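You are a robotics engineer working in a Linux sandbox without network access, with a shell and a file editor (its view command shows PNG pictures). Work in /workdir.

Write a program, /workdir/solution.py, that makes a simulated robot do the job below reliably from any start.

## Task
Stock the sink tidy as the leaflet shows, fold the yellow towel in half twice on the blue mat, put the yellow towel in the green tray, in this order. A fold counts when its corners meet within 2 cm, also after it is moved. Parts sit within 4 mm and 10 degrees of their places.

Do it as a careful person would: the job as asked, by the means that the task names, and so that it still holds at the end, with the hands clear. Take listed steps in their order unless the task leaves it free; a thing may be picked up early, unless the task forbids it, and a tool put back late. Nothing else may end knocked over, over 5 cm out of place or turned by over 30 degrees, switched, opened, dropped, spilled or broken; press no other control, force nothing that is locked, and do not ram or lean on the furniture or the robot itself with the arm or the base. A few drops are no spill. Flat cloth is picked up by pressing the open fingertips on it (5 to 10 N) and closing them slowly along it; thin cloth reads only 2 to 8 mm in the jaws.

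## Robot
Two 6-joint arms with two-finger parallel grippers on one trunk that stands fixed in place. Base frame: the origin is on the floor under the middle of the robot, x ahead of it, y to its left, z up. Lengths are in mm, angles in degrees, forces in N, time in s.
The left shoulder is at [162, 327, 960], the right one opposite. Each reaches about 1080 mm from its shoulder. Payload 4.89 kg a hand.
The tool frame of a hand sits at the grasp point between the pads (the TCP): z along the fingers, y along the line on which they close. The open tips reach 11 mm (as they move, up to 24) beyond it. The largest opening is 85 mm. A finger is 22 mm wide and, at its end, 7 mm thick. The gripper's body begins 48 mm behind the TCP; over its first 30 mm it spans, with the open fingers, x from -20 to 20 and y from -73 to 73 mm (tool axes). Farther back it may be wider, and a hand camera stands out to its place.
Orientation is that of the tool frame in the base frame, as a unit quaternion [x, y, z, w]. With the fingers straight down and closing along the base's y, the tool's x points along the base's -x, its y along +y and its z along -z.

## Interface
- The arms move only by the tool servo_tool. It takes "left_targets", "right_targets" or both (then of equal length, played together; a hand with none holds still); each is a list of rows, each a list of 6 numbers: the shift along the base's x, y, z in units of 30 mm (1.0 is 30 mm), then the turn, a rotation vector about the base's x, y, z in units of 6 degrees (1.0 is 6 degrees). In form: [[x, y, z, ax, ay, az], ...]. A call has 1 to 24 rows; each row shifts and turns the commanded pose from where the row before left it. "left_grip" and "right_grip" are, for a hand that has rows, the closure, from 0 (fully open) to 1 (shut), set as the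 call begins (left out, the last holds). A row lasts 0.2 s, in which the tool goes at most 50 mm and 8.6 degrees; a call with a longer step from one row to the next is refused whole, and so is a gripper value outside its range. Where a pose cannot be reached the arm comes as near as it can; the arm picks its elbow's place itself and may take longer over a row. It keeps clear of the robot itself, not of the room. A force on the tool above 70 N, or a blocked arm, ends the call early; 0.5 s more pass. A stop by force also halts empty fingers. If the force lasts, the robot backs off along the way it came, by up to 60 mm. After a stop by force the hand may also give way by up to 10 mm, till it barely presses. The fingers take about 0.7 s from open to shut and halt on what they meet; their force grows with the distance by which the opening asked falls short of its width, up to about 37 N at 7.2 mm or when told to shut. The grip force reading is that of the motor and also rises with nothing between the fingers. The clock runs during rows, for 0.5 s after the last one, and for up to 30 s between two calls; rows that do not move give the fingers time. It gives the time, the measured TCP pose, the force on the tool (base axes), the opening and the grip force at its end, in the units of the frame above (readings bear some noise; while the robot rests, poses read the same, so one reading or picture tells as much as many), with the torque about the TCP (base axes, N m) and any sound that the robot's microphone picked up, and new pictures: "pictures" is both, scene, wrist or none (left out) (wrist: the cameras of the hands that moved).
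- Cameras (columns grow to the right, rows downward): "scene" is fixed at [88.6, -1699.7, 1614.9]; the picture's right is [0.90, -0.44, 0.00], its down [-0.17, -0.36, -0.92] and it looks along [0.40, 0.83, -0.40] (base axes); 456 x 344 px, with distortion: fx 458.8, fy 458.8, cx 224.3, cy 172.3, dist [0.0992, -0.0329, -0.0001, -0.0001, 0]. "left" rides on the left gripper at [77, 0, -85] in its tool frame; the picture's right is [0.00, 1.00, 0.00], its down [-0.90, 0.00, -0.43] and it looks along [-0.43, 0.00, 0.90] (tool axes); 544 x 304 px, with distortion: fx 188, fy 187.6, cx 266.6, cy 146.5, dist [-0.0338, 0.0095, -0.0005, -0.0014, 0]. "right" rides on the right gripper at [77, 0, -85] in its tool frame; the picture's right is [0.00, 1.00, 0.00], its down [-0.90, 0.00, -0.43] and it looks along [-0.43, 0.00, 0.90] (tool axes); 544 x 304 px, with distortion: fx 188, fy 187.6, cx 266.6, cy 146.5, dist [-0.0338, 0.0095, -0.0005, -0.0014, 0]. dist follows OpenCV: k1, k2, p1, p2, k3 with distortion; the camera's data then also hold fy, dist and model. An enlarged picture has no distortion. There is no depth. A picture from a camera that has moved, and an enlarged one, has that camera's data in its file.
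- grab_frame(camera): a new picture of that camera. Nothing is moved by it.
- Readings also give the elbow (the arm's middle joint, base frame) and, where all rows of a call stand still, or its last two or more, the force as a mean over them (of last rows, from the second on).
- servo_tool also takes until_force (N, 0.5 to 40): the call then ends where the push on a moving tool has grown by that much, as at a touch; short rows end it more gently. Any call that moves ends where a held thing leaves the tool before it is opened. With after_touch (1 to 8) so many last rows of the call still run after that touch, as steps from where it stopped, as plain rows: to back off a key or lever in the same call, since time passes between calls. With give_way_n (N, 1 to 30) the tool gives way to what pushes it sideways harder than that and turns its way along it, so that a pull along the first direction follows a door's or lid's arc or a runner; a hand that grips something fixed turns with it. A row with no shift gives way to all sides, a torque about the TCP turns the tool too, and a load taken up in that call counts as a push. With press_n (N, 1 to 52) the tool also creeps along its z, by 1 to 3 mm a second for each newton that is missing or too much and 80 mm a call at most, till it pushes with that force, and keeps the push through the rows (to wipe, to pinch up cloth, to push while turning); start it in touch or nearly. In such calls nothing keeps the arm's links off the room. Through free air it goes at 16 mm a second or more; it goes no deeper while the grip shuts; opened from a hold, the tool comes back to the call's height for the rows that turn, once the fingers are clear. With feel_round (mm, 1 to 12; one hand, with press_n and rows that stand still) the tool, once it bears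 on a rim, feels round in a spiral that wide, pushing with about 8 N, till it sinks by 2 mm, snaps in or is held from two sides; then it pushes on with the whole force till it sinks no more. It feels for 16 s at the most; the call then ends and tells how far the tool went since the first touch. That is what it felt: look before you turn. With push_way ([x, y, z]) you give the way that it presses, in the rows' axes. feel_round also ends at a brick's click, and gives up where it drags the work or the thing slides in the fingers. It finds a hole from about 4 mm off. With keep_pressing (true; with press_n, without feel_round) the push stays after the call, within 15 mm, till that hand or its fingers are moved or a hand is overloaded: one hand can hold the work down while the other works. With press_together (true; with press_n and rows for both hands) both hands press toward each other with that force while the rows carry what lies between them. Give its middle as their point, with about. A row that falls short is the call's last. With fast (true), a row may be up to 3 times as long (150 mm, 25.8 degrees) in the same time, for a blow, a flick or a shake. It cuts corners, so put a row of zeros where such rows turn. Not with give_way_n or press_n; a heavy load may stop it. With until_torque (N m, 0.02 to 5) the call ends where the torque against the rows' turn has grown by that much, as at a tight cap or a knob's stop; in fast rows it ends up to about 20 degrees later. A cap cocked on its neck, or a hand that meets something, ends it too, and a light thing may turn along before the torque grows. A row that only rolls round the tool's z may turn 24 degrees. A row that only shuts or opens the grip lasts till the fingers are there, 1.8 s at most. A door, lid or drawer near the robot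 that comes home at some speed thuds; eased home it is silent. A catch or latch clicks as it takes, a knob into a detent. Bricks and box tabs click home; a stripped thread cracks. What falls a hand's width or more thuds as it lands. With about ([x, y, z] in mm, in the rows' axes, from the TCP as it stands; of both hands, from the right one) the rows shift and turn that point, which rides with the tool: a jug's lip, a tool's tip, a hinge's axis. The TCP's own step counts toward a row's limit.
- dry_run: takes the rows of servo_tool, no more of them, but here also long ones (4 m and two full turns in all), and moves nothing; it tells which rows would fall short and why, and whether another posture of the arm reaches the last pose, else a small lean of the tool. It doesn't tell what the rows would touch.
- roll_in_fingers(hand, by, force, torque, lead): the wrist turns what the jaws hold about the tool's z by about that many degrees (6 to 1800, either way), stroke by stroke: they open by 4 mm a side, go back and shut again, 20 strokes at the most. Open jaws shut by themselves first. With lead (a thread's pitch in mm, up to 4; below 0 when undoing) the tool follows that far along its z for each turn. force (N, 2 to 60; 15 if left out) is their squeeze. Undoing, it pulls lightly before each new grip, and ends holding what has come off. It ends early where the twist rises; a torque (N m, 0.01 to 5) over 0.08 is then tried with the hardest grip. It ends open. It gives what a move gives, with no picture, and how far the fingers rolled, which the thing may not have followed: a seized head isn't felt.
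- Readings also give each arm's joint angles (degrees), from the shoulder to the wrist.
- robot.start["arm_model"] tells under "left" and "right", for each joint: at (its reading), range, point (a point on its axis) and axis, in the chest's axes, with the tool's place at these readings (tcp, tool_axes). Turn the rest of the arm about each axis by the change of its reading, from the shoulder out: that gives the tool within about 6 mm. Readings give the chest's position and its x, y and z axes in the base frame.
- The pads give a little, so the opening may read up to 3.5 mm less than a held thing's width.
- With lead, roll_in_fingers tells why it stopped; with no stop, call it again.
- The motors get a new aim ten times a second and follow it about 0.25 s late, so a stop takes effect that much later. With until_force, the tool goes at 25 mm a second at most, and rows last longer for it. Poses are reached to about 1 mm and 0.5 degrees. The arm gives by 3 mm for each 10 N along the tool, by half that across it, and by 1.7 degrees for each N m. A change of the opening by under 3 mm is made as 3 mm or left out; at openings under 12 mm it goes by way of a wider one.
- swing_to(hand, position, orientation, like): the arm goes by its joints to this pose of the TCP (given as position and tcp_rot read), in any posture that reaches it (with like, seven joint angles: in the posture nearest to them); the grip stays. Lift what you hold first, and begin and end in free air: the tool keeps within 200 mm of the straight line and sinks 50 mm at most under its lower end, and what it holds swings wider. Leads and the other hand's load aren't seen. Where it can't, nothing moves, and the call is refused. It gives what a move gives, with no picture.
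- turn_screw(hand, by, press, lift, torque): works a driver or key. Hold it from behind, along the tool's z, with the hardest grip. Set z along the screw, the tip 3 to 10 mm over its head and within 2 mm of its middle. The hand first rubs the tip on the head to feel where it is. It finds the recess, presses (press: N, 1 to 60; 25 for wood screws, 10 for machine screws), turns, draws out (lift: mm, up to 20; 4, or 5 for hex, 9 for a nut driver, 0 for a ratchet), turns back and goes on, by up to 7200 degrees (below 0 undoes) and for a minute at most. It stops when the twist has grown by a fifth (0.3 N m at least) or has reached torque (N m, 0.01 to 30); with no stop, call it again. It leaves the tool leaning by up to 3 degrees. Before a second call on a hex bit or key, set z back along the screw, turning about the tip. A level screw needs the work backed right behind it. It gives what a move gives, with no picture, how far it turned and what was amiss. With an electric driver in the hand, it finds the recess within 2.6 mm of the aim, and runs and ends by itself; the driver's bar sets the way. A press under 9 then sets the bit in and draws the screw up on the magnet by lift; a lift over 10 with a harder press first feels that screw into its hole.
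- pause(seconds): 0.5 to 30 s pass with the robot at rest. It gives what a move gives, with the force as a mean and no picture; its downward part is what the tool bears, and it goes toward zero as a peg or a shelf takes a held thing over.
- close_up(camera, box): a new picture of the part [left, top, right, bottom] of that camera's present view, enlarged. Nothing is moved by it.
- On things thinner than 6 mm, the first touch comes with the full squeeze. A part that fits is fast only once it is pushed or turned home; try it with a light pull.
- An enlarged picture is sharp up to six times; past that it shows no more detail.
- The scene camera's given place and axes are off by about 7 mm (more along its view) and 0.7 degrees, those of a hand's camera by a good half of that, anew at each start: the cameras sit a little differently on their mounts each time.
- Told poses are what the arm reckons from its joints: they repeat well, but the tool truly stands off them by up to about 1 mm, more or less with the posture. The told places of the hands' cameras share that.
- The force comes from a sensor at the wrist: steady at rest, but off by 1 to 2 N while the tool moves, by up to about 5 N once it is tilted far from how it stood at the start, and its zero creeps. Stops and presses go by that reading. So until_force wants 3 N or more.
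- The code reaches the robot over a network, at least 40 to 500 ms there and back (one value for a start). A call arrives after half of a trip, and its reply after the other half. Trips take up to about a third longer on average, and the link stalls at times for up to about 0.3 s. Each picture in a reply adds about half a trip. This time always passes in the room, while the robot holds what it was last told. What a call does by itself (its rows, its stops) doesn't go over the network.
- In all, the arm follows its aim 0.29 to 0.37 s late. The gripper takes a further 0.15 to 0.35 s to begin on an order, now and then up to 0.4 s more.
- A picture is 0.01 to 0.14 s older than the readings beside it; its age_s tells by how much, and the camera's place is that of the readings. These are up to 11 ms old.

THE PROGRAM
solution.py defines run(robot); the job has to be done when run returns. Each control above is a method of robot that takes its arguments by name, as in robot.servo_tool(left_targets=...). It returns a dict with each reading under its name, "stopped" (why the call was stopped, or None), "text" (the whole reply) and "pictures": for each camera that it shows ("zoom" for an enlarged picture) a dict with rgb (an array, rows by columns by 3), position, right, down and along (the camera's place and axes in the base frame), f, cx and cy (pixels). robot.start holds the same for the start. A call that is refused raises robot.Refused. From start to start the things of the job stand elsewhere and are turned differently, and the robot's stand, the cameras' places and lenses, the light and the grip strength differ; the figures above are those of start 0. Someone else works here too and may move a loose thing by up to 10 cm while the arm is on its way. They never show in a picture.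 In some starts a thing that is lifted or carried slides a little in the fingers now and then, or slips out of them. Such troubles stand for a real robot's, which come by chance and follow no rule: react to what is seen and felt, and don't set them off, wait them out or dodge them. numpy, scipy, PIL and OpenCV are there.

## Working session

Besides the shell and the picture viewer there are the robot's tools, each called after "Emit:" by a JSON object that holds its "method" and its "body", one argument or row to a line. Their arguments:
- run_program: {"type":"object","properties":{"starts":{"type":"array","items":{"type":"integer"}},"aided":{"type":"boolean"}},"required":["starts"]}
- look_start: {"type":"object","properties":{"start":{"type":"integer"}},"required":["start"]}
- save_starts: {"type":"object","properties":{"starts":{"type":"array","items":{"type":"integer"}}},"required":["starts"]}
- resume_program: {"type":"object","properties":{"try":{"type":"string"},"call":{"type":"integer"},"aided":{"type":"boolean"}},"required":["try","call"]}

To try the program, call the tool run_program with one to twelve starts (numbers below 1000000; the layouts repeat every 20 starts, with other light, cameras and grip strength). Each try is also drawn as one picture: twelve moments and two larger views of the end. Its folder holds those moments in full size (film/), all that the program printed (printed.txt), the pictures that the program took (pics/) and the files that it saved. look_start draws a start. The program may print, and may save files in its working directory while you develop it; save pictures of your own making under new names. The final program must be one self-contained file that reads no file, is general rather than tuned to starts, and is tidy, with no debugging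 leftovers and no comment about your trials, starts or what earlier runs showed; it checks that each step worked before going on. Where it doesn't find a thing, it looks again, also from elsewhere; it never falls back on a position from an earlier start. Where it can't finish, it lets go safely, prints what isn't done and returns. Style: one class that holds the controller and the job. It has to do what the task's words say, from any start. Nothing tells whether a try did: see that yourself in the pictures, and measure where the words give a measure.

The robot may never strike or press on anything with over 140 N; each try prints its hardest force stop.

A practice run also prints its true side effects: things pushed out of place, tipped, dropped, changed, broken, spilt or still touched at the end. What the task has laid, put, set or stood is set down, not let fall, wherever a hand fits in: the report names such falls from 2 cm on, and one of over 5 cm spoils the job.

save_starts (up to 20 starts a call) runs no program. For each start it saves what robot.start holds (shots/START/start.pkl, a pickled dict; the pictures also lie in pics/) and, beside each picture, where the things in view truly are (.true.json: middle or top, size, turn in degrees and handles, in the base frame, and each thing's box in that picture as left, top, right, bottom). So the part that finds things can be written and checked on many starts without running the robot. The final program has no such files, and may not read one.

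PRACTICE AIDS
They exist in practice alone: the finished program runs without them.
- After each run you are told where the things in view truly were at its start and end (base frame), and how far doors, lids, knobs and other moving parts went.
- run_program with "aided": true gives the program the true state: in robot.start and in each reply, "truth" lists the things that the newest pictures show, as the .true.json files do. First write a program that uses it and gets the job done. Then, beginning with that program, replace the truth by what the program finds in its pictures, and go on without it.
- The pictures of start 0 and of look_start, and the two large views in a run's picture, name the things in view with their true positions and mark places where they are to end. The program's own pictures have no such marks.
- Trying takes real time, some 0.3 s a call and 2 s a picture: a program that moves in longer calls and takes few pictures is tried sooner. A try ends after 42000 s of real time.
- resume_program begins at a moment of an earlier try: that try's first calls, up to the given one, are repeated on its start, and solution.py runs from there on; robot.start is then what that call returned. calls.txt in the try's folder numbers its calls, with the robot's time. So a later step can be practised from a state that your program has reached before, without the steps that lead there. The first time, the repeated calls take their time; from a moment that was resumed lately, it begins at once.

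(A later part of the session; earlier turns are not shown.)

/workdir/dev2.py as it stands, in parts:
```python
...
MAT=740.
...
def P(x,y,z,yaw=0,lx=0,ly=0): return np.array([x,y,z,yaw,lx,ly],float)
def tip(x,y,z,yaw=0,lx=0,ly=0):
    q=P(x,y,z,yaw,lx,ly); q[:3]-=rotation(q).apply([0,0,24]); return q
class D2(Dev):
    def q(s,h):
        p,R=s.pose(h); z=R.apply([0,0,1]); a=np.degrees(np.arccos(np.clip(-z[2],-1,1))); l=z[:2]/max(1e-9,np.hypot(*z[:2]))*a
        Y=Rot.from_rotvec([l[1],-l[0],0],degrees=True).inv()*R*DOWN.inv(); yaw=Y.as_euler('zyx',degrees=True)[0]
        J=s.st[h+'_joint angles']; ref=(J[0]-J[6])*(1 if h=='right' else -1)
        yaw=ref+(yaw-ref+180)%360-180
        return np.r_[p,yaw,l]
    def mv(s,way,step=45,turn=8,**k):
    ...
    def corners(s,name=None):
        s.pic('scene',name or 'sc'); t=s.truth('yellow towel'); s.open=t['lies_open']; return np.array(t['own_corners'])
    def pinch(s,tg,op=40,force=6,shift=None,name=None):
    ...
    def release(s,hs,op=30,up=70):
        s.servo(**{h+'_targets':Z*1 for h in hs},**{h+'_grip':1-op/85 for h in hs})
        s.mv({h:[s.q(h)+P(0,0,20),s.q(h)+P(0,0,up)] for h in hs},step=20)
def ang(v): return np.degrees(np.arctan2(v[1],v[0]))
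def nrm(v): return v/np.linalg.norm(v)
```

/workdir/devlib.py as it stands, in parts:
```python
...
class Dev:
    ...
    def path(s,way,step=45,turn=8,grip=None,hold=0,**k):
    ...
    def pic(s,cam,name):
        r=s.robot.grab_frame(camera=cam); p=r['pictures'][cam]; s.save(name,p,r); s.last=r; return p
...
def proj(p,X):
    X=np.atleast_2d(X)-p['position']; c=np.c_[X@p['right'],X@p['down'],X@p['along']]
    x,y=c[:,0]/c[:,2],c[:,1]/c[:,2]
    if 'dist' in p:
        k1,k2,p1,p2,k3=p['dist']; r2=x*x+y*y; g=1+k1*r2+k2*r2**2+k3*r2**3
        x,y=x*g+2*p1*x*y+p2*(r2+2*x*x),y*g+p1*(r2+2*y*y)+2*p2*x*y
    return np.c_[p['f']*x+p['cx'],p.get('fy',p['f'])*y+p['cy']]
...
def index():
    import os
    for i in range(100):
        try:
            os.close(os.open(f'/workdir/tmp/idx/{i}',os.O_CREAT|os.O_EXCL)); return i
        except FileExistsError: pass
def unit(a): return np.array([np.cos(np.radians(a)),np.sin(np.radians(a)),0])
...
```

Emit:
{"method": "run_program", "body": {
  "starts": [3,18,23,38,43,58,63,78],
  "aided": true
}}

```text
start 3: the program ran to its end; ended at 42 s after 19 calls; force stops 0; side effects: none; picture: runs/008_start3/film.png
truly, at the start (base frame, mm): white sink tidy middle [442.0, -69.0, 762.0], turned 0.0 degrees; small dish soap bottle middle [350.0, 58.0, 808.0], turned 0.0 degrees; wooden palm brush middle [350.0, -20.0, 775.0], turned 180.0 degrees; black sink stopper middle [350.0, -94.0, 760.0], turned 180.0 degrees; blue scouring block middle [350.0, -156.0, 765.0], turned 0.0 degrees; pink soap bar middle [350.0, -211.0, 764.0], turned 0.0 degrees; yellow towel middle [728.0, -13.0, 760.0], its own corners [[655.0, -66.0, 743.0], [645.0, 98.0, 742.0], [733.0, 63.0, 767.0], [812.0, -109.0, 741.0]],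 25% lying open; blue mat top [715.0, 10.0, 740.0], turned 0.0 degrees; linen tray top [1021.0, 18.0, 744.0], turned 26.0 degrees; sink tidy leaflet middle [452.0, 335.0, 873.0], turned 8.0 degrees; small brown tray middle [392.0, -70.0, 746.0], turned 0.0 degrees
truly, at the end (base frame, mm): white sink tidy middle [442.0, -69.0, 762.0], turned 0.0 degrees; small dish soap bottle middle [350.0, 58.0, 808.0], turned 0.0 degrees; black sink stopper middle [350.0, -94.0, 760.0], turned 180.0 degrees; blue scouring block middle [350.0, -156.0, 765.0], turned 0.0 degrees; pink soap bar middle [350.0, -211.0, 764.0], turned 0.0 degrees; yellow towel middle [732.0, 5.0, 751.0], its own corners [[697.0, -117.0, 743.0], [681.0, 90.0, 774.0], [648.0, -30.0, 741.0], [625.0, -131.0, 752.0]], 40% lying open; blue mat top [715.0, 10.0, 740.0], turned 0.0 degrees; linen tray top [1021.0, 18.0, 744.0], turned 26.0 degrees; small brown tray middle [392.0, -70.0, 746.0], turned 0.0 degrees; green tray middle [1021.0, 18.0, 754.0], turned 26.0 degrees; sink tidy leaflet middle [452.0, 335.0, 873.0], turned 8.0 degrees
var 2
  pinch {'left': (2.0, 42.8), 'right': (2.0, 42.6)} t 10.5
hang [[539.0, -115.0, 1170.0], [540.0, 120.0, 1167.0], [559.0, -37.0, 834.0], [488.0, -76.0, 833.0]]
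laid [[697.0, -117.0, 743.0], [681.0, 90.0, 774.0], [648.0, -30.0, 741.0], [625.0, -131.0, 752.0]] 0.4
  SHORT left 6 [26.0, 46.6, 0.0, 78.1, 127.3, 86.9, -77.7]
  SHORT right 9 [13.2, 36.7, 0.0, 97.4, 133.8, 87.1, -63.2]
  stopped: stopped in row 1 (left hand): the arm was blocked (hand on the other arm); the commanded pose is now the measured one
  pinch {'left': (0.0, 34.4), 'right': (0.0, 34.5)} t 41.4

start 18: the program ran to its end; ended at 41 s after 19 calls; force stops 0; side effects: kit towel is still touched; picture: runs/008_start18/film.png
truly, at the start (base frame, mm): white sink tidy middle [431.0, -6.0, 762.0], turned 3.0 degrees; small dish soap bottle middle [332.0, 116.0, 808.0], turned 3.0 degrees; wooden palm brush middle [336.0, 38.0, 775.0], turned -177.0 degrees; black sink stopper middle [340.0, -36.0, 760.0], turned -177.0 degrees; blue scouring block middle [343.0, -97.0, 765.0], turned 3.0 degrees; pink soap bar middle [346.0, -152.0, 764.0], turned 3.0 degrees; yellow towel middle [728.0, -13.0, 760.0], its own corners [[655.0, -66.0, 743.0], [645.0, 98.0, 742.0], [733.0, 63.0, 767.0], [812.0, -109.0, 741.0]], 25% lying open; blue mat top [715.0, 10.0, 740.0], turned 0.0 degrees; linen tray top [1025.0, 1.0, 744.0], turned -13.0 degrees; sink tidy leaflet middle [453.0, 357.0, 873.0], turned -3.0 degrees; pizza box leaflet middle [920.0, 368.0, 873.0], turned 0.0 degrees
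truly, at the end (base frame, mm): white sink tidy middle [431.0, -6.0, 762.0], turned 3.0 degrees; wooden palm brush middle [336.0, 38.0, 775.0], turned -177.0 degrees; black sink stopper middle [340.0, -36.0, 760.0], turned -177.0 degrees; blue scouring block middle [343.0, -97.0, 765.0], turned 3.0 degrees; pink soap bar middle [346.0, -152.0, 764.0], turned 3.0 degrees; yellow towel middle [731.0, 2.0, 749.0], its own corners [[677.0, -124.0, 743.0], [670.0, 111.0, 779.0], [692.0, -35.0, 741.0], [626.0, -123.0, 752.0]], 40% lying open; blue mat top [715.0, 10.0, 740.0], turned 0.0 degrees; linen tray top [1025.0, 1.0, 744.0], turned -13.0 degrees; small brown tray middle [381.0, -9.0, 746.0], turned 3.0 degrees; green tray middle [1025.0, 1.0, 754.0], turned -13.0 degrees; brown pizza box left side middle [702.0, 99.0, 471.0], turned to 0.0 degrees (shut 90.0, open 0.0); brown pizza box left back ear middle [576.0, 99.0, 471.0], turned to 0.0 degrees (shut 90.0, open 0.0); brown pizza box left front ear middle [829.0, 99.0, 471.0], turned to 0.0 degrees (shut 90.0, open 0.0); brown pizza box left lid wing middle [452.0, 108.0, 471.0], turned to 0.0 degrees (shut 90.0, open 0.0)
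truly, parts that move: brown pizza box left side turns from 90 (shut) to 0 (open) degrees: 0 at the start, 0 to 0 on the way, 0 at the end; brown pizza box left back ear turns from 90 (shut) to 0 (open) degrees: 0 at the start, 0 to 0 on the way, 0 at the end; brown pizza box left front ear turns from 90 (shut) to 0 (open) degrees: 0 at the start, 0 to 0 on the way, 0 at the end; brown pizza box left lid wing turns from 90 (shut) to 0 (open) degrees: 0 at the start, 0 to 0 on the way, 0 at the end
var 7
  pinch {'left': (2.3, 30.3), 'right': (1.9, 30.9)} t 9.6
hang [[540.0, -120.0, 1174.0], [540.0, 123.0, 1166.0], [564.0, -51.0, 844.0], [506.0, -93.0, 834.0]]
laid [[677.0, -124.0, 743.0], [670.0, 111.0, 779.0], [692.0, -35.0, 741.0], [626.0, -123.0, 752.0]] 0.4
  SHORT left 8 [25.3, 49.4, 0.0, 72.8, 125.9, 86.1, -103.7]
  SHORT right 12 [13.0, 37.3, 0.0, 96.0, 131.7, 85.7, -37.6]
  stopped: stopped in row 1 (left hand): the arm was blocked (hand on the other arm); the commanded pose is now the measured one
  pinch {'left': (0.0, 24.3), 'right': (0.0, 24.7)} t 41.0

start 23: the program ran to its end; ended at 66 s after 38 calls; force stops 0; side effects: none; picture: runs/008_start23/film.png
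truly, at the start (base frame, mm): white sink tidy middle [442.0, -69.0, 762.0], turned 0.0 degrees; small dish soap bottle middle [350.0, 58.0, 808.0], turned 0.0 degrees; wooden palm brush middle [350.0, -20.0, 775.0], turned 180.0 degrees; black sink stopper middle [350.0, -94.0, 760.0], turned 180.0 degrees; blue scouring block middle [350.0, -156.0, 765.0], turned 0.0 degrees; pink soap bar middle [350.0, -211.0, 764.0], turned 0.0 degrees; yellow towel middle [728.0, -13.0, 760.0], its own corners [[655.0, -66.0, 743.0], [645.0, 98.0, 742.0], [733.0, 63.0, 767.0], [812.0, -109.0, 741.0]], 25% lying open; linen tray top [1021.0, 18.0, 744.0], turned 26.0 degrees; sink tidy leaflet middle [452.0, 335.0, 873.0], turned 8.0 degrees; small brown tray middle [392.0, -70.0, 746.0], turned 0.0 degrees
truly, at the end (base frame, mm): white sink tidy middle [442.0, -69.0, 762.0], turned 0.0 degrees; small dish soap bottle middle [350.0, 58.0, 808.0], turned 0.0 degrees; wooden palm brush middle [350.0, -20.0, 775.0], turned 180.0 degrees; black sink stopper middle [350.0, -94.0, 760.0], turned 180.0 degrees; blue scouring block middle [350.0, -156.0, 765.0], turned 0.0 degrees; pink soap bar middle [350.0, -211.0, 764.0], turned 0.0 degrees; yellow towel middle [799.0, 75.0, 757.0], its own corners [[832.0, 59.0, 750.0], [830.0, 216.0, 741.0], [742.0, -91.0, 741.0], [776.0, -40.0, 752.0]], 26% lying open; blue mat top [715.0, 10.0, 740.0], turned 0.0 degrees; linen tray top [1021.0, 18.0, 744.0], turned 26.0 degrees; sink tidy leaflet middle [452.0, 335.0, 873.0], turned 8.0 degrees; small brown tray middle [392.0, -70.0, 746.0], turned 0.0 degrees; green tray middle [1021.0, 18.0, 754.0], turned 26.0 degrees
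var 3
  pinch {'left': (2.3, 32.9), 'right': (1.9, 32.8)} t 8.2
hang [[540.0, -119.0, 1172.0], [540.0, 120.0, 1167.0], [537.0, -40.0, 844.0], [471.0, -59.0, 836.0]]
laid [[687.0, -117.0, 743.0], [669.0, 96.0, 776.0], [703.0, -20.0, 741.0], [622.0, -123.0, 752.0]] 0.38
  pinch {'left': (3.0, 5.8), 'right': (2.7, 4.8)} t 42.2
hang2 [[551.0, 42.0, 1148.0], [517.0, 199.0, 1008.0], [566.0, -113.0, 908.0], [530.0, -120.0, 1150.0]]
half [[771.0, 43.0, 909.0], [752.0, 137.0, 759.0], [730.0, -92.0, 741.0], [749.0, -119.0, 914.0]]
  SHORT left 115 [13.2, 43.7, 0.0, 71.5, 122.8, 93.6, -70.9]
  SHORT right 137 [19.5, 48.4, 0.0, 63.0, 120.3, 91.2, -76.3]
down [[810.0, 52.0, 841.0], [825.0, 209.0, 741.0], [742.0, -91.0, 741.0], [783.0, -33.0, 836.0]]
fold1 roll 30 H 6 [[832.0, 59.0, 750.0], [830.0, 216.0, 741.0], [742.0, -91.0, 741.0], [776.0, -40.0, 752.0]] err [ -88. -307.    0.] [-56. -99.   2.] 0.26 t 66.2

start 38: the program ran to its end; ended at 43 s after 22 calls; force stops 0; side effects: kit towel is still touched; picture: runs/008_start38/film.png
truly, at the start (base frame, mm): white sink tidy middle [431.0, -6.0, 762.0], turned 3.0 degrees; small dish soap bottle middle [332.0, 116.0, 808.0], turned 3.0 degrees; wooden palm brush middle [336.0, 38.0, 775.0], turned -177.0 degrees; black sink stopper middle [340.0, -36.0, 760.0], turned -177.0 degrees; blue scouring block middle [343.0, -97.0, 765.0], turned 3.0 degrees; pink soap bar middle [346.0, -152.0, 764.0], turned 3.0 degrees; yellow towel middle [728.0, -13.0, 760.0], its own corners [[655.0, -66.0, 743.0], [645.0, 98.0, 742.0], [733.0, 63.0, 767.0], [812.0, -109.0, 741.0]], 25% lying open; blue mat top [715.0, 10.0, 740.0], turned 0.0 degrees; linen tray top [1025.0, 1.0, 744.0], turned -13.0 degrees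; sink tidy leaflet middle [453.0, 357.0, 873.0], turned -3.0 degrees; pizza box leaflet middle [920.0, 368.0, 873.0], turned 0.0 degrees
truly, at the end (base frame, mm): white sink tidy middle [431.0, -6.0, 762.0], turned 3.0 degrees; small dish soap bottle middle [332.0, 116.0, 808.0], turned 3.0 degrees; blue scouring block middle [343.0, -97.0, 765.0], turned 3.0 degrees; pink soap bar middle [346.0, -152.0, 764.0], turned 3.0 degrees; yellow towel middle [727.0, 8.0, 748.0], its own corners [[671.0, -119.0, 742.0], [688.0, 139.0, 757.0], [701.0, 6.0, 741.0], [630.0, -124.0, 749.0]], 36% lying open; blue mat top [715.0, 10.0, 740.0], turned 0.0 degrees; linen tray top [1025.0, 1.0, 744.0], turned -13.0 degrees; small brown tray middle [381.0, -9.0, 746.0], turned 3.0 degrees; green tray middle [1025.0, 1.0, 754.0], turned -13.0 degrees; sink tidy leaflet middle [453.0, 357.0, 873.0], turned -3.0 degrees; pizza box leaflet middle [920.0, 368.0, 873.0], turned 0.0 degrees
var 0
  pinch {'left': (2.6, 27.1), 'right': (1.9, 26.7)} t 8.1
hang [[540.0, -120.0, 1173.0], [539.0, 122.0, 1165.0], [619.0, 32.0, 832.0], [463.0, -51.0, 842.0]]
laid [[684.0, -125.0, 743.0], [704.0, 143.0, 770.0], [685.0, 10.0, 741.0], [627.0, -119.0, 752.0]] 0.39
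  pinch {'left': (3.8, 3.3), 'right': (0.0, 21.8)} t 42.8

start 43: the program ran to its end; ended at 37 s after 19 calls; force stops 0; side effects: none; picture: runs/008_start43/film.png
truly, at the start (base frame, mm): white sink tidy middle [442.0, -69.0, 762.0], turned 0.0 degrees; small dish soap bottle middle [350.0, 58.0, 808.0], turned 0.0 degrees; wooden palm brush middle [350.0, -20.0, 775.0], turned -180.0 degrees; black sink stopper middle [350.0, -94.0, 760.0], turned -180.0 degrees; blue scouring block middle [350.0, -156.0, 765.0], turned 0.0 degrees; pink soap bar middle [351.0, -211.0, 764.0], turned 0.0 degrees; yellow towel middle [728.0, -13.0, 760.0], its own corners [[655.0, -66.0, 743.0], [645.0, 98.0, 742.0], [733.0, 63.0, 767.0], [812.0, -109.0, 741.0]], 25% lying open; blue mat top [715.0, 10.0, 740.0], turned 0.0 degrees; linen tray top [1021.0, 19.0, 744.0], turned 26.0 degrees; sink tidy leaflet middle [452.0, 335.0, 873.0], turned 8.0 degrees; small brown tray middle [392.0, -70.0, 746.0], turned 0.0 degrees; pizza box leaflet middle [920.0, 369.0, 873.0], turned 0.0 degrees
truly, at the end (base frame, mm): white sink tidy middle [442.0, -69.0, 762.0], turned 0.0 degrees; small dish soap bottle middle [350.0, 58.0, 808.0], turned 0.0 degrees; wooden palm brush middle [350.0, -20.0, 775.0], turned -180.0 degrees; black sink stopper middle [350.0, -94.0, 760.0], turned -180.0 degrees; blue scouring block middle [350.0, -156.0, 765.0], turned 0.0 degrees; pink soap bar middle [351.0, -211.0, 764.0], turned 0.0 degrees; yellow towel middle [721.0, 10.0, 750.0], its own corners [[674.0, -123.0, 742.0], [663.0, 103.0, 786.0], [686.0, -29.0, 741.0], [659.0, -117.0, 753.0]], 33% lying open; blue mat top [715.0, 10.0, 740.0], turned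 0.0 degrees; linen tray top [1021.0, 19.0, 744.0], turned 26.0 degrees; small brown tray middle [392.0, -70.0, 746.0], turned 0.0 degrees; brown pizza box left side middle [702.0, 99.0, 471.0], turned to 0.0 degrees (shut 90.0, open 0.0); green tray middle [1021.0, 19.0, 754.0], turned 26.0 degrees; brown pizza box left back ear middle [576.0, 99.0, 471.0], turned to 0.0 degrees (shut 90.0, open 0.0); brown pizza box left front ear middle [829.0, 99.0, 471.0], turned to 0.0 degrees (shut 90.0, open 0.0); sink tidy leaflet middle [452.0, 335.0, 873.0], turned 8.0 degrees; brown pizza box left lid wing middle [452.0, 108.0, 471.0], turned to 0.0 degrees (shut 90.0, open 0.0)
truly, parts that move: brown pizza box left side turns from 90 (shut) to 0 (open) degrees: 0 at the start, 0 to 0 on the way, 0 at the end; brown pizza box left back ear turns from 90 (shut) to 0 (open) degrees: 0 at the start, 0 to 0 on the way, 0 at the end; brown pizza box left front ear turns from 90 (shut) to 0 (open) degrees: 0 at the start, 0 to 0 on the way, 0 at the end; brown pizza box left lid wing turns from 90 (shut) to 0 (open) degrees: 0 at the start, 0 to 0 on the way, 0 at the end
var 1
  pinch {'left': (2.0, 35.5), 'right': (2.0, 35.9)} t 8.6
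hang [[539.0, -118.0, 1173.0], [540.0, 123.0, 1165.0], [547.0, -50.0, 842.0], [532.0, -123.0, 838.0]]
laid [[674.0, -123.0, 742.0], [663.0, 103.0, 786.0], [686.0, -29.0, 741.0], [659.0, -117.0, 753.0]] 0.33
  stopped: stopped in row 12 (left hand): the arm was blocked (arm near the other arm); the commanded pose is now the measured one
  SHORT left 51 [24.8, 45.7, 0.0, 76.8, 124.6, 88.8, -79.1]
  SHORT right 30 [14.4, 39.7, 0.0, 89.3, 127.8, 87.3, -53.8]
  pinch {'left': (0.0, 28.9), 'right': (0.0, 28.3)} t 36.7

start 58: the program ran to its end; ended at 74 s after 39 calls; force stops 0; side effects: none; picture: runs/008_start58/film.png
truly, at the start (base frame, mm): white sink tidy middle [431.0, -6.0, 762.0], turned 3.0 degrees; small dish soap bottle middle [332.0, 116.0, 808.0], turned 3.0 degrees; wooden palm brush middle [336.0, 38.0, 775.0], turned -177.0 degrees; black sink stopper middle [340.0, -36.0, 760.0], turned -177.0 degrees; blue scouring block middle [343.0, -97.0, 765.0], turned 3.0 degrees; pink soap bar middle [346.0, -152.0, 764.0], turned 3.0 degrees; yellow towel middle [728.0, -13.0, 760.0], its own corners [[655.0, -66.0, 743.0], [645.0, 98.0, 742.0], [733.0, 63.0, 767.0], [812.0, -109.0, 741.0]], 25% lying open; blue mat top [715.0, 10.0, 740.0], turned 0.0 degrees; linen tray top [1025.0, 1.0, 744.0], turned -13.0 degrees; sink tidy leaflet middle [453.0, 357.0, 873.0], turned -3.0 degrees; pizza box leaflet middle [920.0, 368.0, 873.0], turned 0.0 degrees
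truly, at the end (base frame, mm): white sink tidy middle [431.0, -6.0, 762.0], turned 3.0 degrees; small dish soap bottle middle [332.0, 116.0, 808.0], turned 3.0 degrees; wooden palm brush middle [336.0, 38.0, 775.0], turned -177.0 degrees; black sink stopper middle [340.0, -36.0, 760.0], turned -177.0 degrees; blue scouring block middle [343.0, -97.0, 765.0], turned 3.0 degrees; pink soap bar middle [346.0, -152.0, 764.0], turned 3.0 degrees; yellow towel middle [722.0, 176.0, 755.0], its own corners [[822.0, 64.0, 741.0], [831.0, 162.0, 741.0], [570.0, 96.0, 741.0], [643.0, 219.0, 741.0]], 35% lying open; blue mat top [715.0, 10.0, 740.0], turned 0.0 degrees; linen tray top [1025.0, 1.0, 744.0], turned -13.0 degrees; sink tidy leaflet middle [453.0, 357.0, 873.0], turned -3.0 degrees; small brown tray middle [381.0, -9.0, 746.0], turned 3.0 degrees; green tray middle [1025.0, 1.0, 754.0], turned -13.0 degrees
var 5
  pinch {'left': (2.4, 43.7), 'right': (2.0, 43.8)} t 9.5
hang [[540.0, -121.0, 1171.0], [540.0, 120.0, 1166.0], [575.0, -29.0, 840.0], [511.0, -108.0, 836.0]]
laid [[697.0, -124.0, 741.0], [687.0, 114.0, 782.0], [667.0, -7.0, 741.0], [629.0, -119.0, 753.0]] 0.4
  pinch {'left': (2.9, 9.1), 'right': (0.4, 1.9)} t 46.7
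  stopped: stopped in row 3 (right hand): the held thing left the tool; the commanded pose is now the measured one
hang2 [[629.0, -19.0, 773.0], [669.0, 114.0, 774.0], [667.0, -8.0, 741.0], [622.0, -125.0, 749.0]]
half [[783.0, 37.0, 893.0], [743.0, 102.0, 806.0], [572.0, 95.0, 741.0], [624.0, 208.0, 741.0]]
  SHORT left 88 [17.0, 42.9, 0.0, 77.4, 128.7, 99.7, -57.0]
  SHORT right 121 [17.7, 44.3, 0.0, 76.0, 133.2, 87.1, -86.8]
down [[832.0, 57.0, 799.0], [825.0, 156.0, 742.0], [571.0, 96.0, 741.0], [643.0, 219.0, 741.0]]
fold1 roll 30 H 6 [[822.0, 64.0, 741.0], [831.0, 162.0, 741.0], [570.0, 96.0, 741.0], [643.0, 219.0, 741.0]] err [-261.  -66.    0.] [-179.  155.    0.] 0.35 t 73.6

start 63: the program ran to its end; ended at 73 s after 38 calls; force stops 0; side effects: none; picture: runs/008_start63/film.png
truly, at the start (base frame, mm): white sink tidy middle [442.0, -69.0, 762.0], turned 0.0 degrees; small dish soap bottle middle [350.0, 58.0, 808.0], turned 0.0 degrees; wooden palm brush middle [350.0, -20.0, 775.0], turned 180.0 degrees; black sink stopper middle [350.0, -94.0, 760.0], turned 180.0 degrees; blue scouring block middle [350.0, -156.0, 765.0], turned 0.0 degrees; pink soap bar middle [350.0, -211.0, 764.0], turned 0.0 degrees; yellow towel middle [728.0, -13.0, 760.0], its own corners [[655.0, -66.0, 743.0], [645.0, 98.0, 742.0], [733.0, 63.0, 767.0], [812.0, -109.0, 741.0]], 25% lying open; blue mat top [715.0, 10.0, 740.0], turned 0.0 degrees; linen tray top [1021.0, 18.0, 744.0], turned 26.0 degrees; sink tidy leaflet middle [452.0, 335.0, 873.0], turned 8.0 degrees; small brown tray middle [392.0, -70.0, 746.0], turned 0.0 degrees
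truly, at the end (base frame, mm): white sink tidy middle [442.0, -69.0, 762.0], turned 0.0 degrees; small dish soap bottle middle [350.0, 58.0, 808.0], turned 0.0 degrees; wooden palm brush middle [350.0, -20.0, 775.0], turned 180.0 degrees; black sink stopper middle [350.0, -94.0, 760.0], turned 180.0 degrees; blue scouring block middle [350.0, -156.0, 765.0], turned 0.0 degrees; pink soap bar middle [350.0, -211.0, 764.0], turned 0.0 degrees; yellow towel middle [804.0, 94.0, 757.0], its own corners [[823.0, 103.0, 756.0], [816.0, 218.0, 741.0], [733.0, -46.0, 752.0], [821.0, -62.0, 743.0]], 29% lying open; blue mat top [715.0, 10.0, 740.0], turned 0.0 degrees; linen tray top [1021.0, 18.0, 744.0], turned 26.0 degrees; sink tidy leaflet middle [452.0, 335.0, 873.0], turned 8.0 degrees; small brown tray middle [392.0, -70.0, 746.0], turned 0.0 degrees; green tray middle [1021.0, 18.0, 754.0], turned 26.0 degrees
var 6
  pinch {'left': (2.4, 28.6), 'right': (2.0, 28.2)} t 8.8
hang [[540.0, -119.0, 1175.0], [541.0, 120.0, 1166.0], [548.0, -49.0, 843.0], [491.0, -69.0, 833.0]]
laid [[687.0, -119.0, 746.0], [665.0, 91.0, 776.0], [692.0, -29.0, 741.0], [619.0, -126.0, 752.0]] 0.4
  pinch {'left': (2.8, 5.9), 'right': (2.4, 28.6)} t 46.4
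  SHORT left 6 [20.5, 10.6, 0.0, 70.7, 79.1, 92.0, -68.8]
hang2 [[532.0, 36.0, 1156.0], [503.0, 206.0, 1095.0], [533.0, -87.0, 897.0], [548.0, -110.0, 1143.0]]
half [[756.0, 40.0, 920.0], [738.0, 183.0, 781.0], [686.0, -103.0, 741.0], [767.0, -114.0, 906.0]]
  SHORT left 144 [9.8, 47.0, 0.0, 58.3, 105.5, 90.2, -76.1]
  SHORT right 154 [19.0, 56.1, 0.0, 41.6, 97.6, 90.3, -74.8]
down [[819.0, 82.0, 869.0], [818.0, 213.0, 744.0], [733.0, -48.0, 749.0], [817.0, -23.0, 855.0]]
fold1 roll 0 H 14 [[823.0, 103.0, 756.0], [816.0, 218.0, 741.0], [733.0, -46.0, 752.0], [821.0, -62.0, 743.0]] err [ -83. -264.   11.] [  -2. -165.  -13.] 0.29 t 72.4

start 78: the program ran to its end; ended at 41 s after 22 calls; force stops 0; side effects: kit towel is still touched; picture: runs/008_start78/film.png
truly, at the start (base frame, mm): white sink tidy middle [431.0, -6.0, 762.0], turned 3.0 degrees; small dish soap bottle middle [332.0, 116.0, 808.0], turned 3.0 degrees; wooden palm brush middle [336.0, 38.0, 775.0], turned -177.0 degrees; black sink stopper middle [340.0, -35.0, 760.0], turned -177.0 degrees; blue scouring block middle [343.0, -97.0, 765.0], turned 3.0 degrees; pink soap bar middle [346.0, -152.0, 764.0], turned 3.0 degrees; yellow towel middle [728.0, -13.0, 760.0], its own corners [[655.0, -66.0, 743.0], [645.0, 98.0, 742.0], [733.0, 63.0, 767.0], [812.0, -109.0, 741.0]], 25% lying open; blue mat top [715.0, 10.0, 740.0], turned 0.0 degrees; linen tray top [1025.0, 1.0, 744.0], turned -13.0 degrees; pizza box leaflet middle [920.0, 369.0, 873.0], turned 0.0 degrees; sink tidy leaflet middle [453.0, 357.0, 873.0], turned -3.0 degrees; small brown tray middle [381.0, -9.0, 746.0], turned 3.0 degrees
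truly, at the end (base frame, mm): white sink tidy middle [431.0, -6.0, 762.0], turned 3.0 degrees; small dish soap bottle middle [332.0, 116.0, 808.0], turned 3.0 degrees; black sink stopper middle [340.0, -35.0, 760.0], turned -177.0 degrees; blue scouring block middle [343.0, -97.0, 765.0], turned 3.0 degrees; pink soap bar middle [346.0, -152.0, 764.0], turned 3.0 degrees; yellow towel middle [713.0, -2.0, 750.0], its own corners [[670.0, -121.0, 748.0], [664.0, 104.0, 782.0], [680.0, -21.0, 740.0], [630.0, -135.0, 741.0]], 37% lying open; blue mat top [715.0, 10.0, 740.0], turned 0.0 degrees; linen tray top [1025.0, 1.0, 744.0], turned -13.0 degrees; small brown tray middle [381.0, -9.0, 746.0], turned 3.0 degrees; green tray middle [1025.0, 1.0, 754.0], turned -13.0 degrees; sink tidy leaflet middle [453.0, 357.0, 873.0], turned -3.0 degrees
var 4
  pinch {'left': (1.9, 34.9), 'right': (2.4, 4.3)} t 15.8
hang [[539.0, -119.0, 1172.0], [539.0, 123.0, 1165.0], [548.0, -49.0, 839.0], [473.0, -66.0, 834.0]]
laid [[687.0, -116.0, 743.0], [665.0, 109.0, 781.0], [680.0, -21.0, 741.0], [632.0, -129.0, 752.0]] 0.38
  SHORT left 13 [25.3, 49.8, 0.0, 73.6, 124.5, 88.0, -89.2]
  SHORT right 10 [14.2, 38.0, 0.0, 97.1, 135.8, 88.1, -51.5]
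  pinch {'left': (1.9, 36.0), 'right': (0.0, 26.1)} t 41.5
```

```bash
cd /workdir; python3 - <<'EOF'
import cv2,numpy as np,pickle
from devlib import proj
ims=[]
for s in [3,18,23,38,43,58,63,78]:
    d=pickle.load(open(f'runs/008_start{s}/hang1.pkl','rb')); p=d['pic']
    u=proj(p,np.array([540,0,980.]))[0]; r=330*p['f']/np.linalg.norm(p['position']-[540,0,980])
    im=cv2.warpAffine(p['rgb'][:,:,::-1],np.array([[150/r,0,150-u[0]*150/r],[0,150/r,150-u[1]*150/r]]),(300,304),flags=cv2.INTER_CUBIC)
    b=cv2.imread(f'runs/008_start{s}/laid.png')[:,120:424]
    ims.append(np.hstack([im,b]))
cv2.imwrite('tmp/m.png',np.vstack([np.hstack(ims[0:3]),np.hstack(ims[3:6]),np.hstack(ims[6:8]+[ims[0]*0])]))
EOF
```

```text
(no output)
```

View /workdir/tmp/m.png

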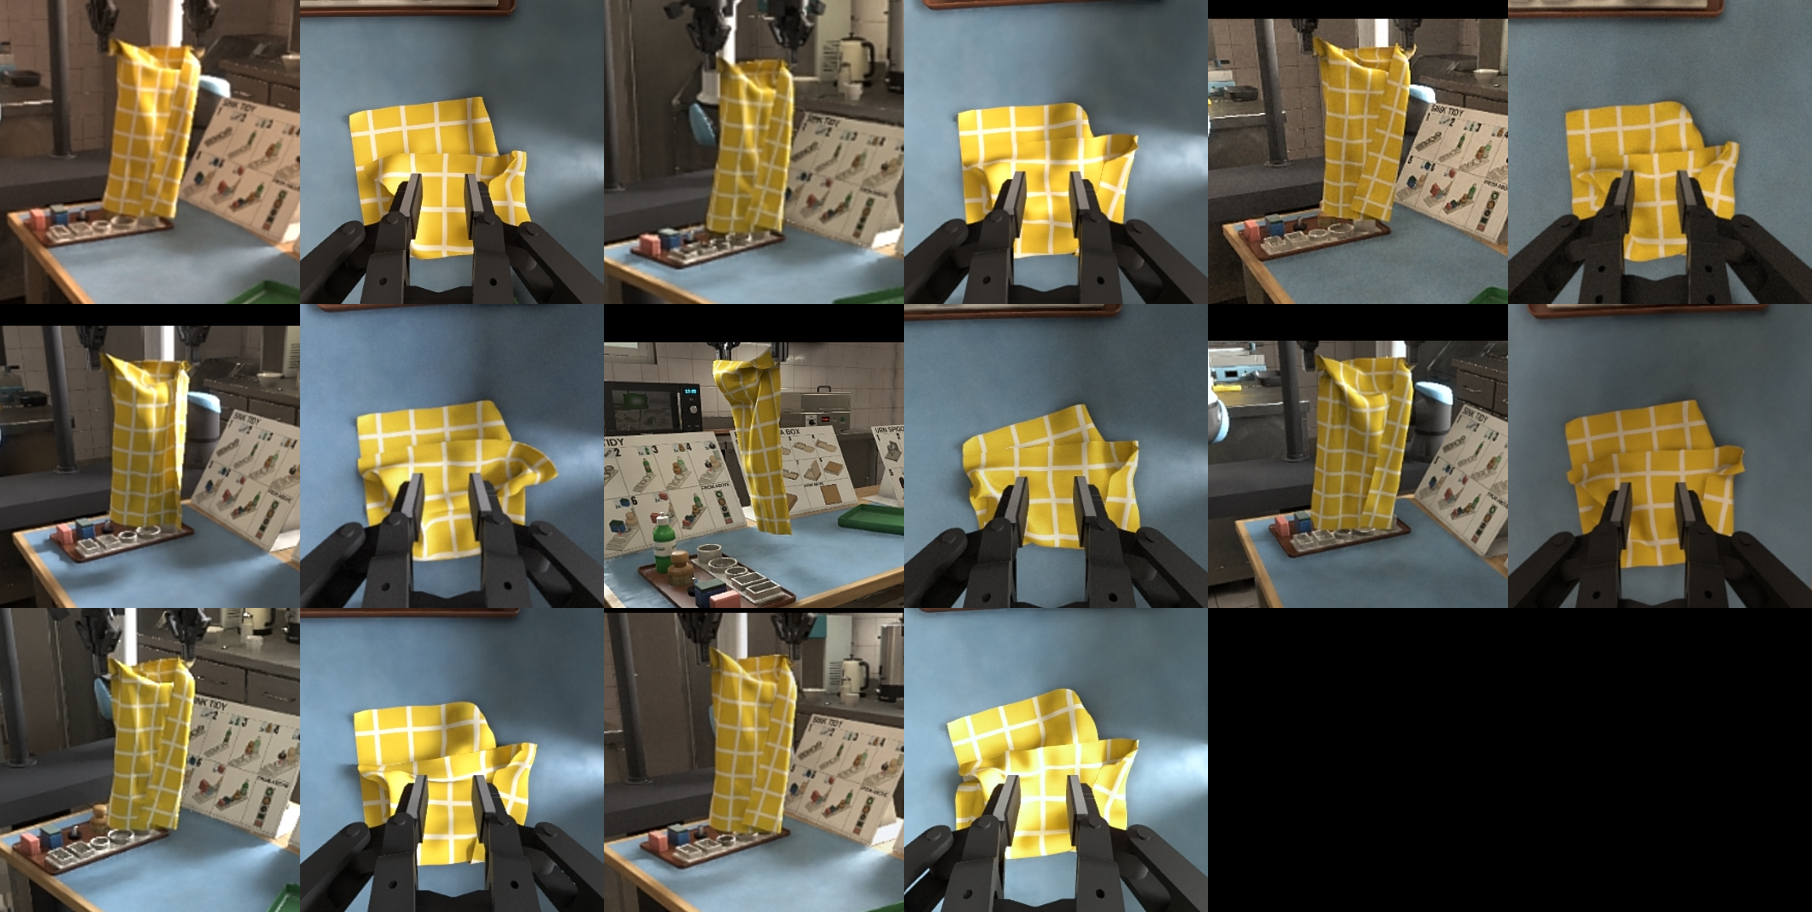

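```bash
cd /workdir; cat >> devlib.py <<'EOF'

def ortho(p,c,half,z=741,s=1.0):
    "top view, rows = -x (far is up), columns = -y"
    n=int(2*half/s); i,j=np.mgrid[:n,:n]
    X=np.c_[c[0]+half-i.ravel()*s,c[1]+half-j.ravel()*s,np.full(n*n,z)]
    u=proj(p,X).astype(np.float32).reshape(n,n,2)
    return cv2.remap(p['rgb'],u[...,0],u[...,1],cv2.INTER_CUBIC)
EOF
python3 - <<'EOF'
import cv2,numpy as np,pickle,json
from devlib import *
d=pickle.load(open('runs/008_start3/laid.pkl','rb')); im=ortho(d['pic'],[720,0],200,s=0.5)[:,:,::-1].copy()
for k in range(0,800,100): cv2.line(im,(k,0),(k,800),(0,0,255),1); cv2.line(im,(0,k),(800,k),(0,0,255),1)
cv2.imwrite('tmp/a.png',im)
L={}
ims=[]
for s in range(20):
    th={}
    for c in ['scene','right','left']:
        for t in json.load(open(f'shots/{s}/pics/000_{c}.true.json'))['things']: th[t['name']]=t
    L[s]=th
    im=np.full((300,380,3),255,np.uint8)
    def px(P): return np.c_[(420-P[:,1])/3,(1150-P[:,0])/3].astype(np.int32)
    def rect(c,sz,yaw,col):
        a=np.radians(yaw); u=np.array([np.cos(a),np.sin(a)]); v=np.array([-u[1],u[0]])
        cv2.polylines(im,[px(np.array([np.array(c[:2])+u*sz[0]/2*i+v*sz[1]/2*j for i,j in [(1,1),(1,-1),(-1,-1),(-1,1)]]))],True,col,1)
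    tw=th['yellow towel']['centre']; short=tw[0]<800
    rect([715,10] if short else [860,tw[1]+13],[970,480],0 if short else 90,(255,100,0))
    t=th['linen tray']; rect(t['top'],[205,270],t['yaw'],(0,160,0))
    t=th['white sink tidy']; a=np.radians(t['yaw']); rect(np.array(t['centre'][:2])-50*np.array([np.cos(a),np.sin(a)]),[190,330],t['yaw'],(0,0,160))
    cv2.polylines(im,[px(np.array(th['yellow towel']['corners']))],True,(0,200,200),1)
    rect([tw[0]-110*(not short)-100*short,tw[1]+40*(not short)],[200,300],0,(200,0,200))
    for y in (420,-420):
        for r in (915,1025): cv2.circle(im,tuple(px(np.array([[60,y]]))[0].tolist()),r//3,(190,190,190),1)
    cv2.putText(im,str(s),(5,20),0,0.7,(0,0,0),2); ims.append(im)
pickle.dump(L,open('tmp/layouts.pkl','wb'))
M=np.vstack([np.hstack(ims[i*5:i*5+5]) for i in range(4)]); cv2.imwrite('tmp/m.png',M)
EOF
```

```text
(no output)
```

View /workdir/tmp/a.png

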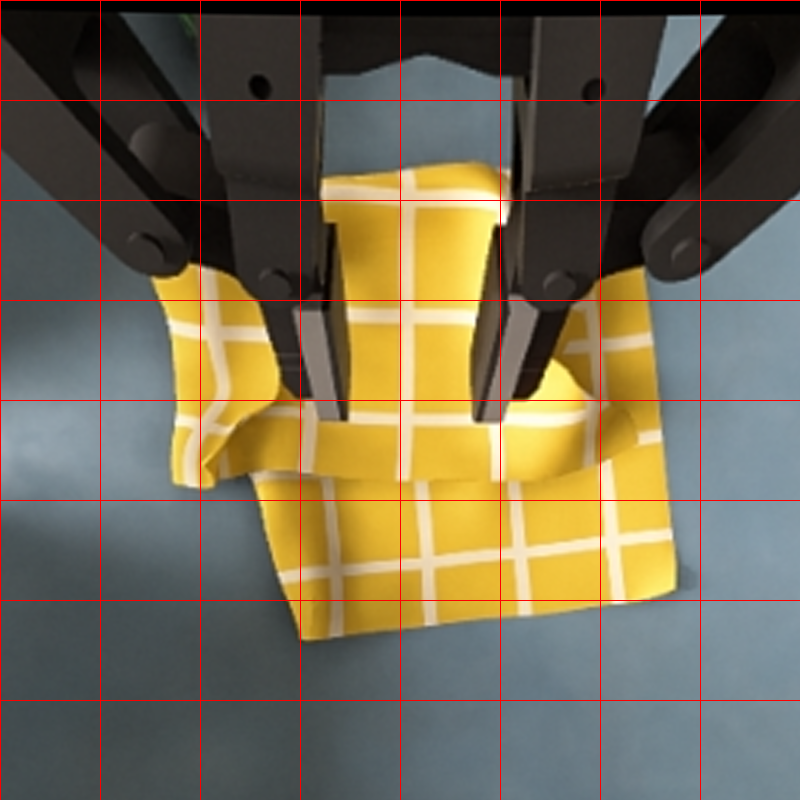

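View /workdir/tmp/m.png

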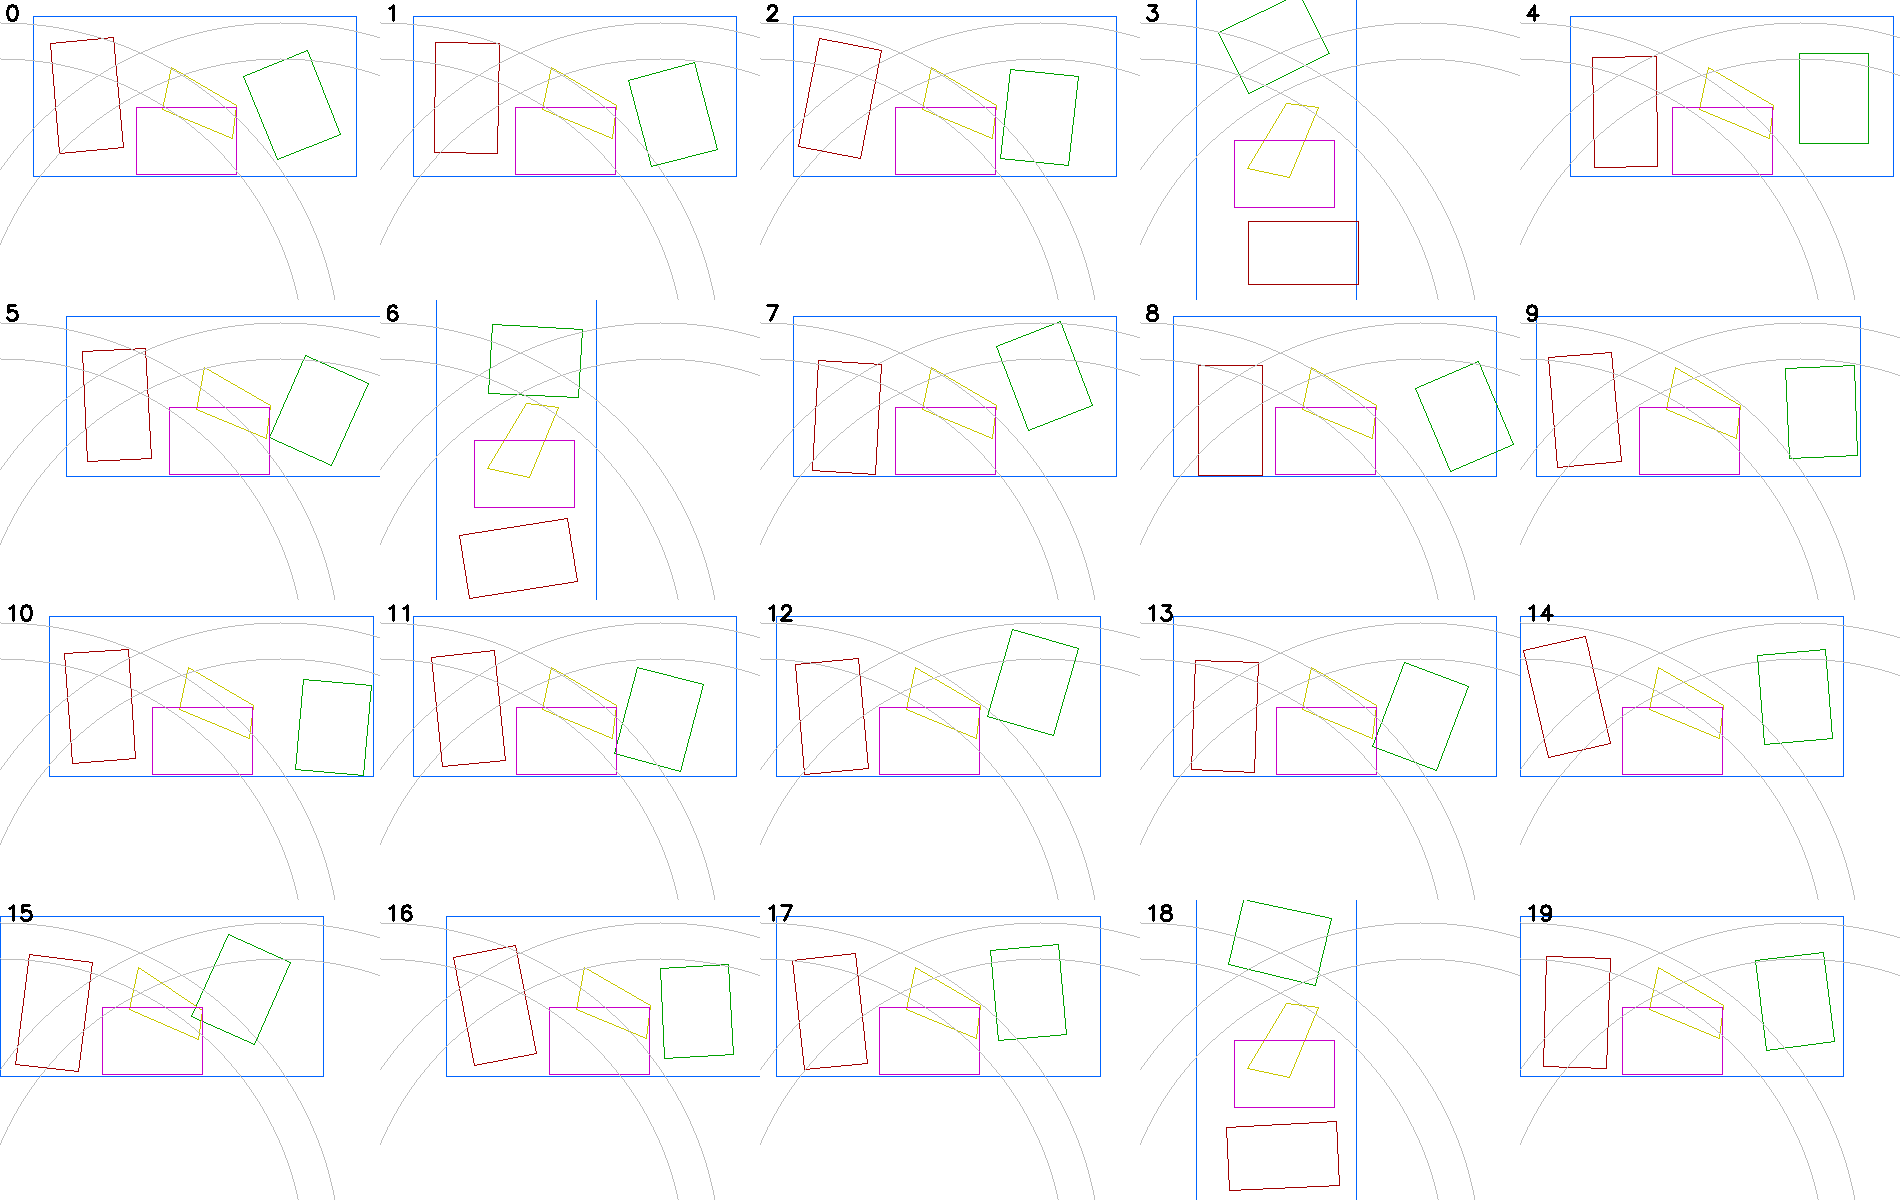

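```bash
cd /workdir
rm -rf tmp/idx/*; cat > solution.py <<'EOF'
import sys; sys.path.insert(0,'/workdir')
from dev2 import *
LR=['left','right']
def run(robot):
    d=D2(robot); var=index(); print('var',var)
    def top(name,x=640,y=0):
        d.mv({'left':[P(520,300,1000,-30)],'right':[P(x+30,y,960,0,-15,0)]},grip=0)
        d.pic('right',name)
    I=lambda a: np.round(a).astype(int).tolist()
    g=np.array([645,98,0])+15*unit(-60)
    d.pinch({'left':(g[0],g[1],30 if var%2 else -150,0,-8),'right':(655,-55,90,0,15)},op=36)
    yl=-45 if var%2 else -135
    d.mv({'left':[tip(650,95,840,d.q('left')[3]),tip(530,122,1170,yl)],'right':[tip(655,-65,840,90,0,15),tip(530,-122,1170,90)]},step=40)
    d.mv({'left':[tip(530,150,1170,yl)],'right':[tip(530,-150,1170,90)]},step=4,until_force=3)
    w=(d.q('left')[1]-d.q('right')[1])/2; print('taut',2*w,d.st['left_ft_force'],d.st['right_ft_force'])
    w-=6
    def lay(pts,step=25,**k):
        d.mv({'left':[tip(x,w,MAT+h,yl,l) for x,h,l in pts],'right':[tip(x,-w,MAT+h,90,l) for x,h,l in pts]},step=step,**k)
    lay([(530,425,0)],hold=2)
    print('hang',I(d.corners('hang1')))
    lay([(540,400,0),(650,330,0),(770,190,0)])
    c=d.corners('half'); print('half',I(c))
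    d.pic('left','half_l'); d.pic('right','half_r')
    a,b=c[2],c[3]; e=nrm((a-b)*[1,1,0]); n=np.array([e[1],-e[0],0]); m=(a+b)/2
    print('tail width',np.linalg.norm(a-b))
    if np.linalg.norm(a-b)<240 or e[1]<0.9: return
    roll=[0,35][var//2%2]; back=6; H=[6,14][var//4%2]
    def f1(dx,h,l): return {'left':tip(*(m+e*w+n*dx)[:2],MAT+h,yl,*(n[:2]*l)),'right':tip(*(m-e*w+n*dx)[:2],MAT+h,90,*(n[:2]*l))}
    pts=[f1(200,180,0),f1(110,110,roll/2),f1(back+15,35,roll),f1(back,H,roll)]
    d.mv({h:[p[h] for p in pts] for h in LR},step=22)
    c=d.corners('down'); print('down',I(c))
    d.release(LR)
    top('fold1'); c=d.corners(); print('FOLD1 roll',roll,'H',H,I(c),'err',I(c[1]-c[2]),I(c[0]-c[3]),d.open,'t',d.st['t'])
    if max(np.linalg.norm(c[1]-c[2]),np.linalg.norm(c[0]-c[3]))>45: return
    # fold 2: left side onto right side
    a,b=(c[1]+c[2])/2,(c[0]+c[3])/2; e=nrm((a-b)*[1,1,0]); n=np.array([e[1],-e[0],0]); W=np.linalg.norm(a-b); th=ang(n)
    dep,op=[(14,40),(20,50),(8,40)][var%3]
    near=a+n*14-e*dep; far=a+n*175-e*dep
    d.mv({'left':[tip(far[0],far[1]+50,900,th-180,-8,0)],'right':[tip(near[0],near[1]-100,900,th,15,0)]})
    if not d.pinch({'right':(near[0],near[1],th,*(n[:2]*15)),'left':(far[0],far[1],th-180,*(n[:2]*-8))},op=op,name='p2'): return
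    D=W-dep-6
    def f2(s,h,l=0): return {'right':tip(*(near-e*s)[:2],MAT+h,th,*(n*15+e*l)[:2]),'left':tip(*(far-e*s)[:2],MAT+h,th-180,*(n*-8+e*l)[:2])}
    pts=[f2(15,30),f2(D/2,D/2-5),f2(D-20,40,roll/2),f2(D,H+4,roll/2)]
    d.mv({h:[p[h] for p in pts] for h in LR},step=22)
    c=d.corners('down2'); print('down2',I(c))
    d.release(LR)
    top('fold2',640,-70); c=d.corners(); sp=lambda c: round(max(np.linalg.norm(u-v) for u in c for v in c))
    print('FOLD2',dep,op,I(c),'spread',sp(c),d.open,'t',d.st['t'])
    if sp(c)>50: return
    k=c.mean(0); mode=var//3%3
    if mode==0: g=k+n*180+e*70; out=n; L=190
    elif mode==1: g=k+n*95+e*14; out=-e; L=135
    else: out=nrm(-n-e); g=k-out*18; L=230
    yaw=(ang(out)+90+90)%180-90
    if not d.pinch({'right':(g[0],g[1],yaw,0,0)},op=44,name='p3'): return
    g[2]=MAT; t=np.array([680,-20,MAT])+out*L/2
    T=lambda p,h: tip(p[0],p[1],MAT+h,yaw)
    d.mv({'right':[T(g-out*L*.25,L*.55),T(g-out*L*.6,L+40),T(t-out*(L+10),L+30)]},step=25,hold=2)
    print('carry',I(d.corners('carry')))
    d.mv({'right':[T(t-out*(L+5),L+5),T(t-out*L*.45,L*.6),T(t,8)]},step=20)
    d.release(['right'])
    top('moved',680,-20); c=d.corners(); print('MOVED',mode,I(c),'spread',sp(c),d.open,'t',d.st['t'])
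EOF
```

```text
(no output)
```

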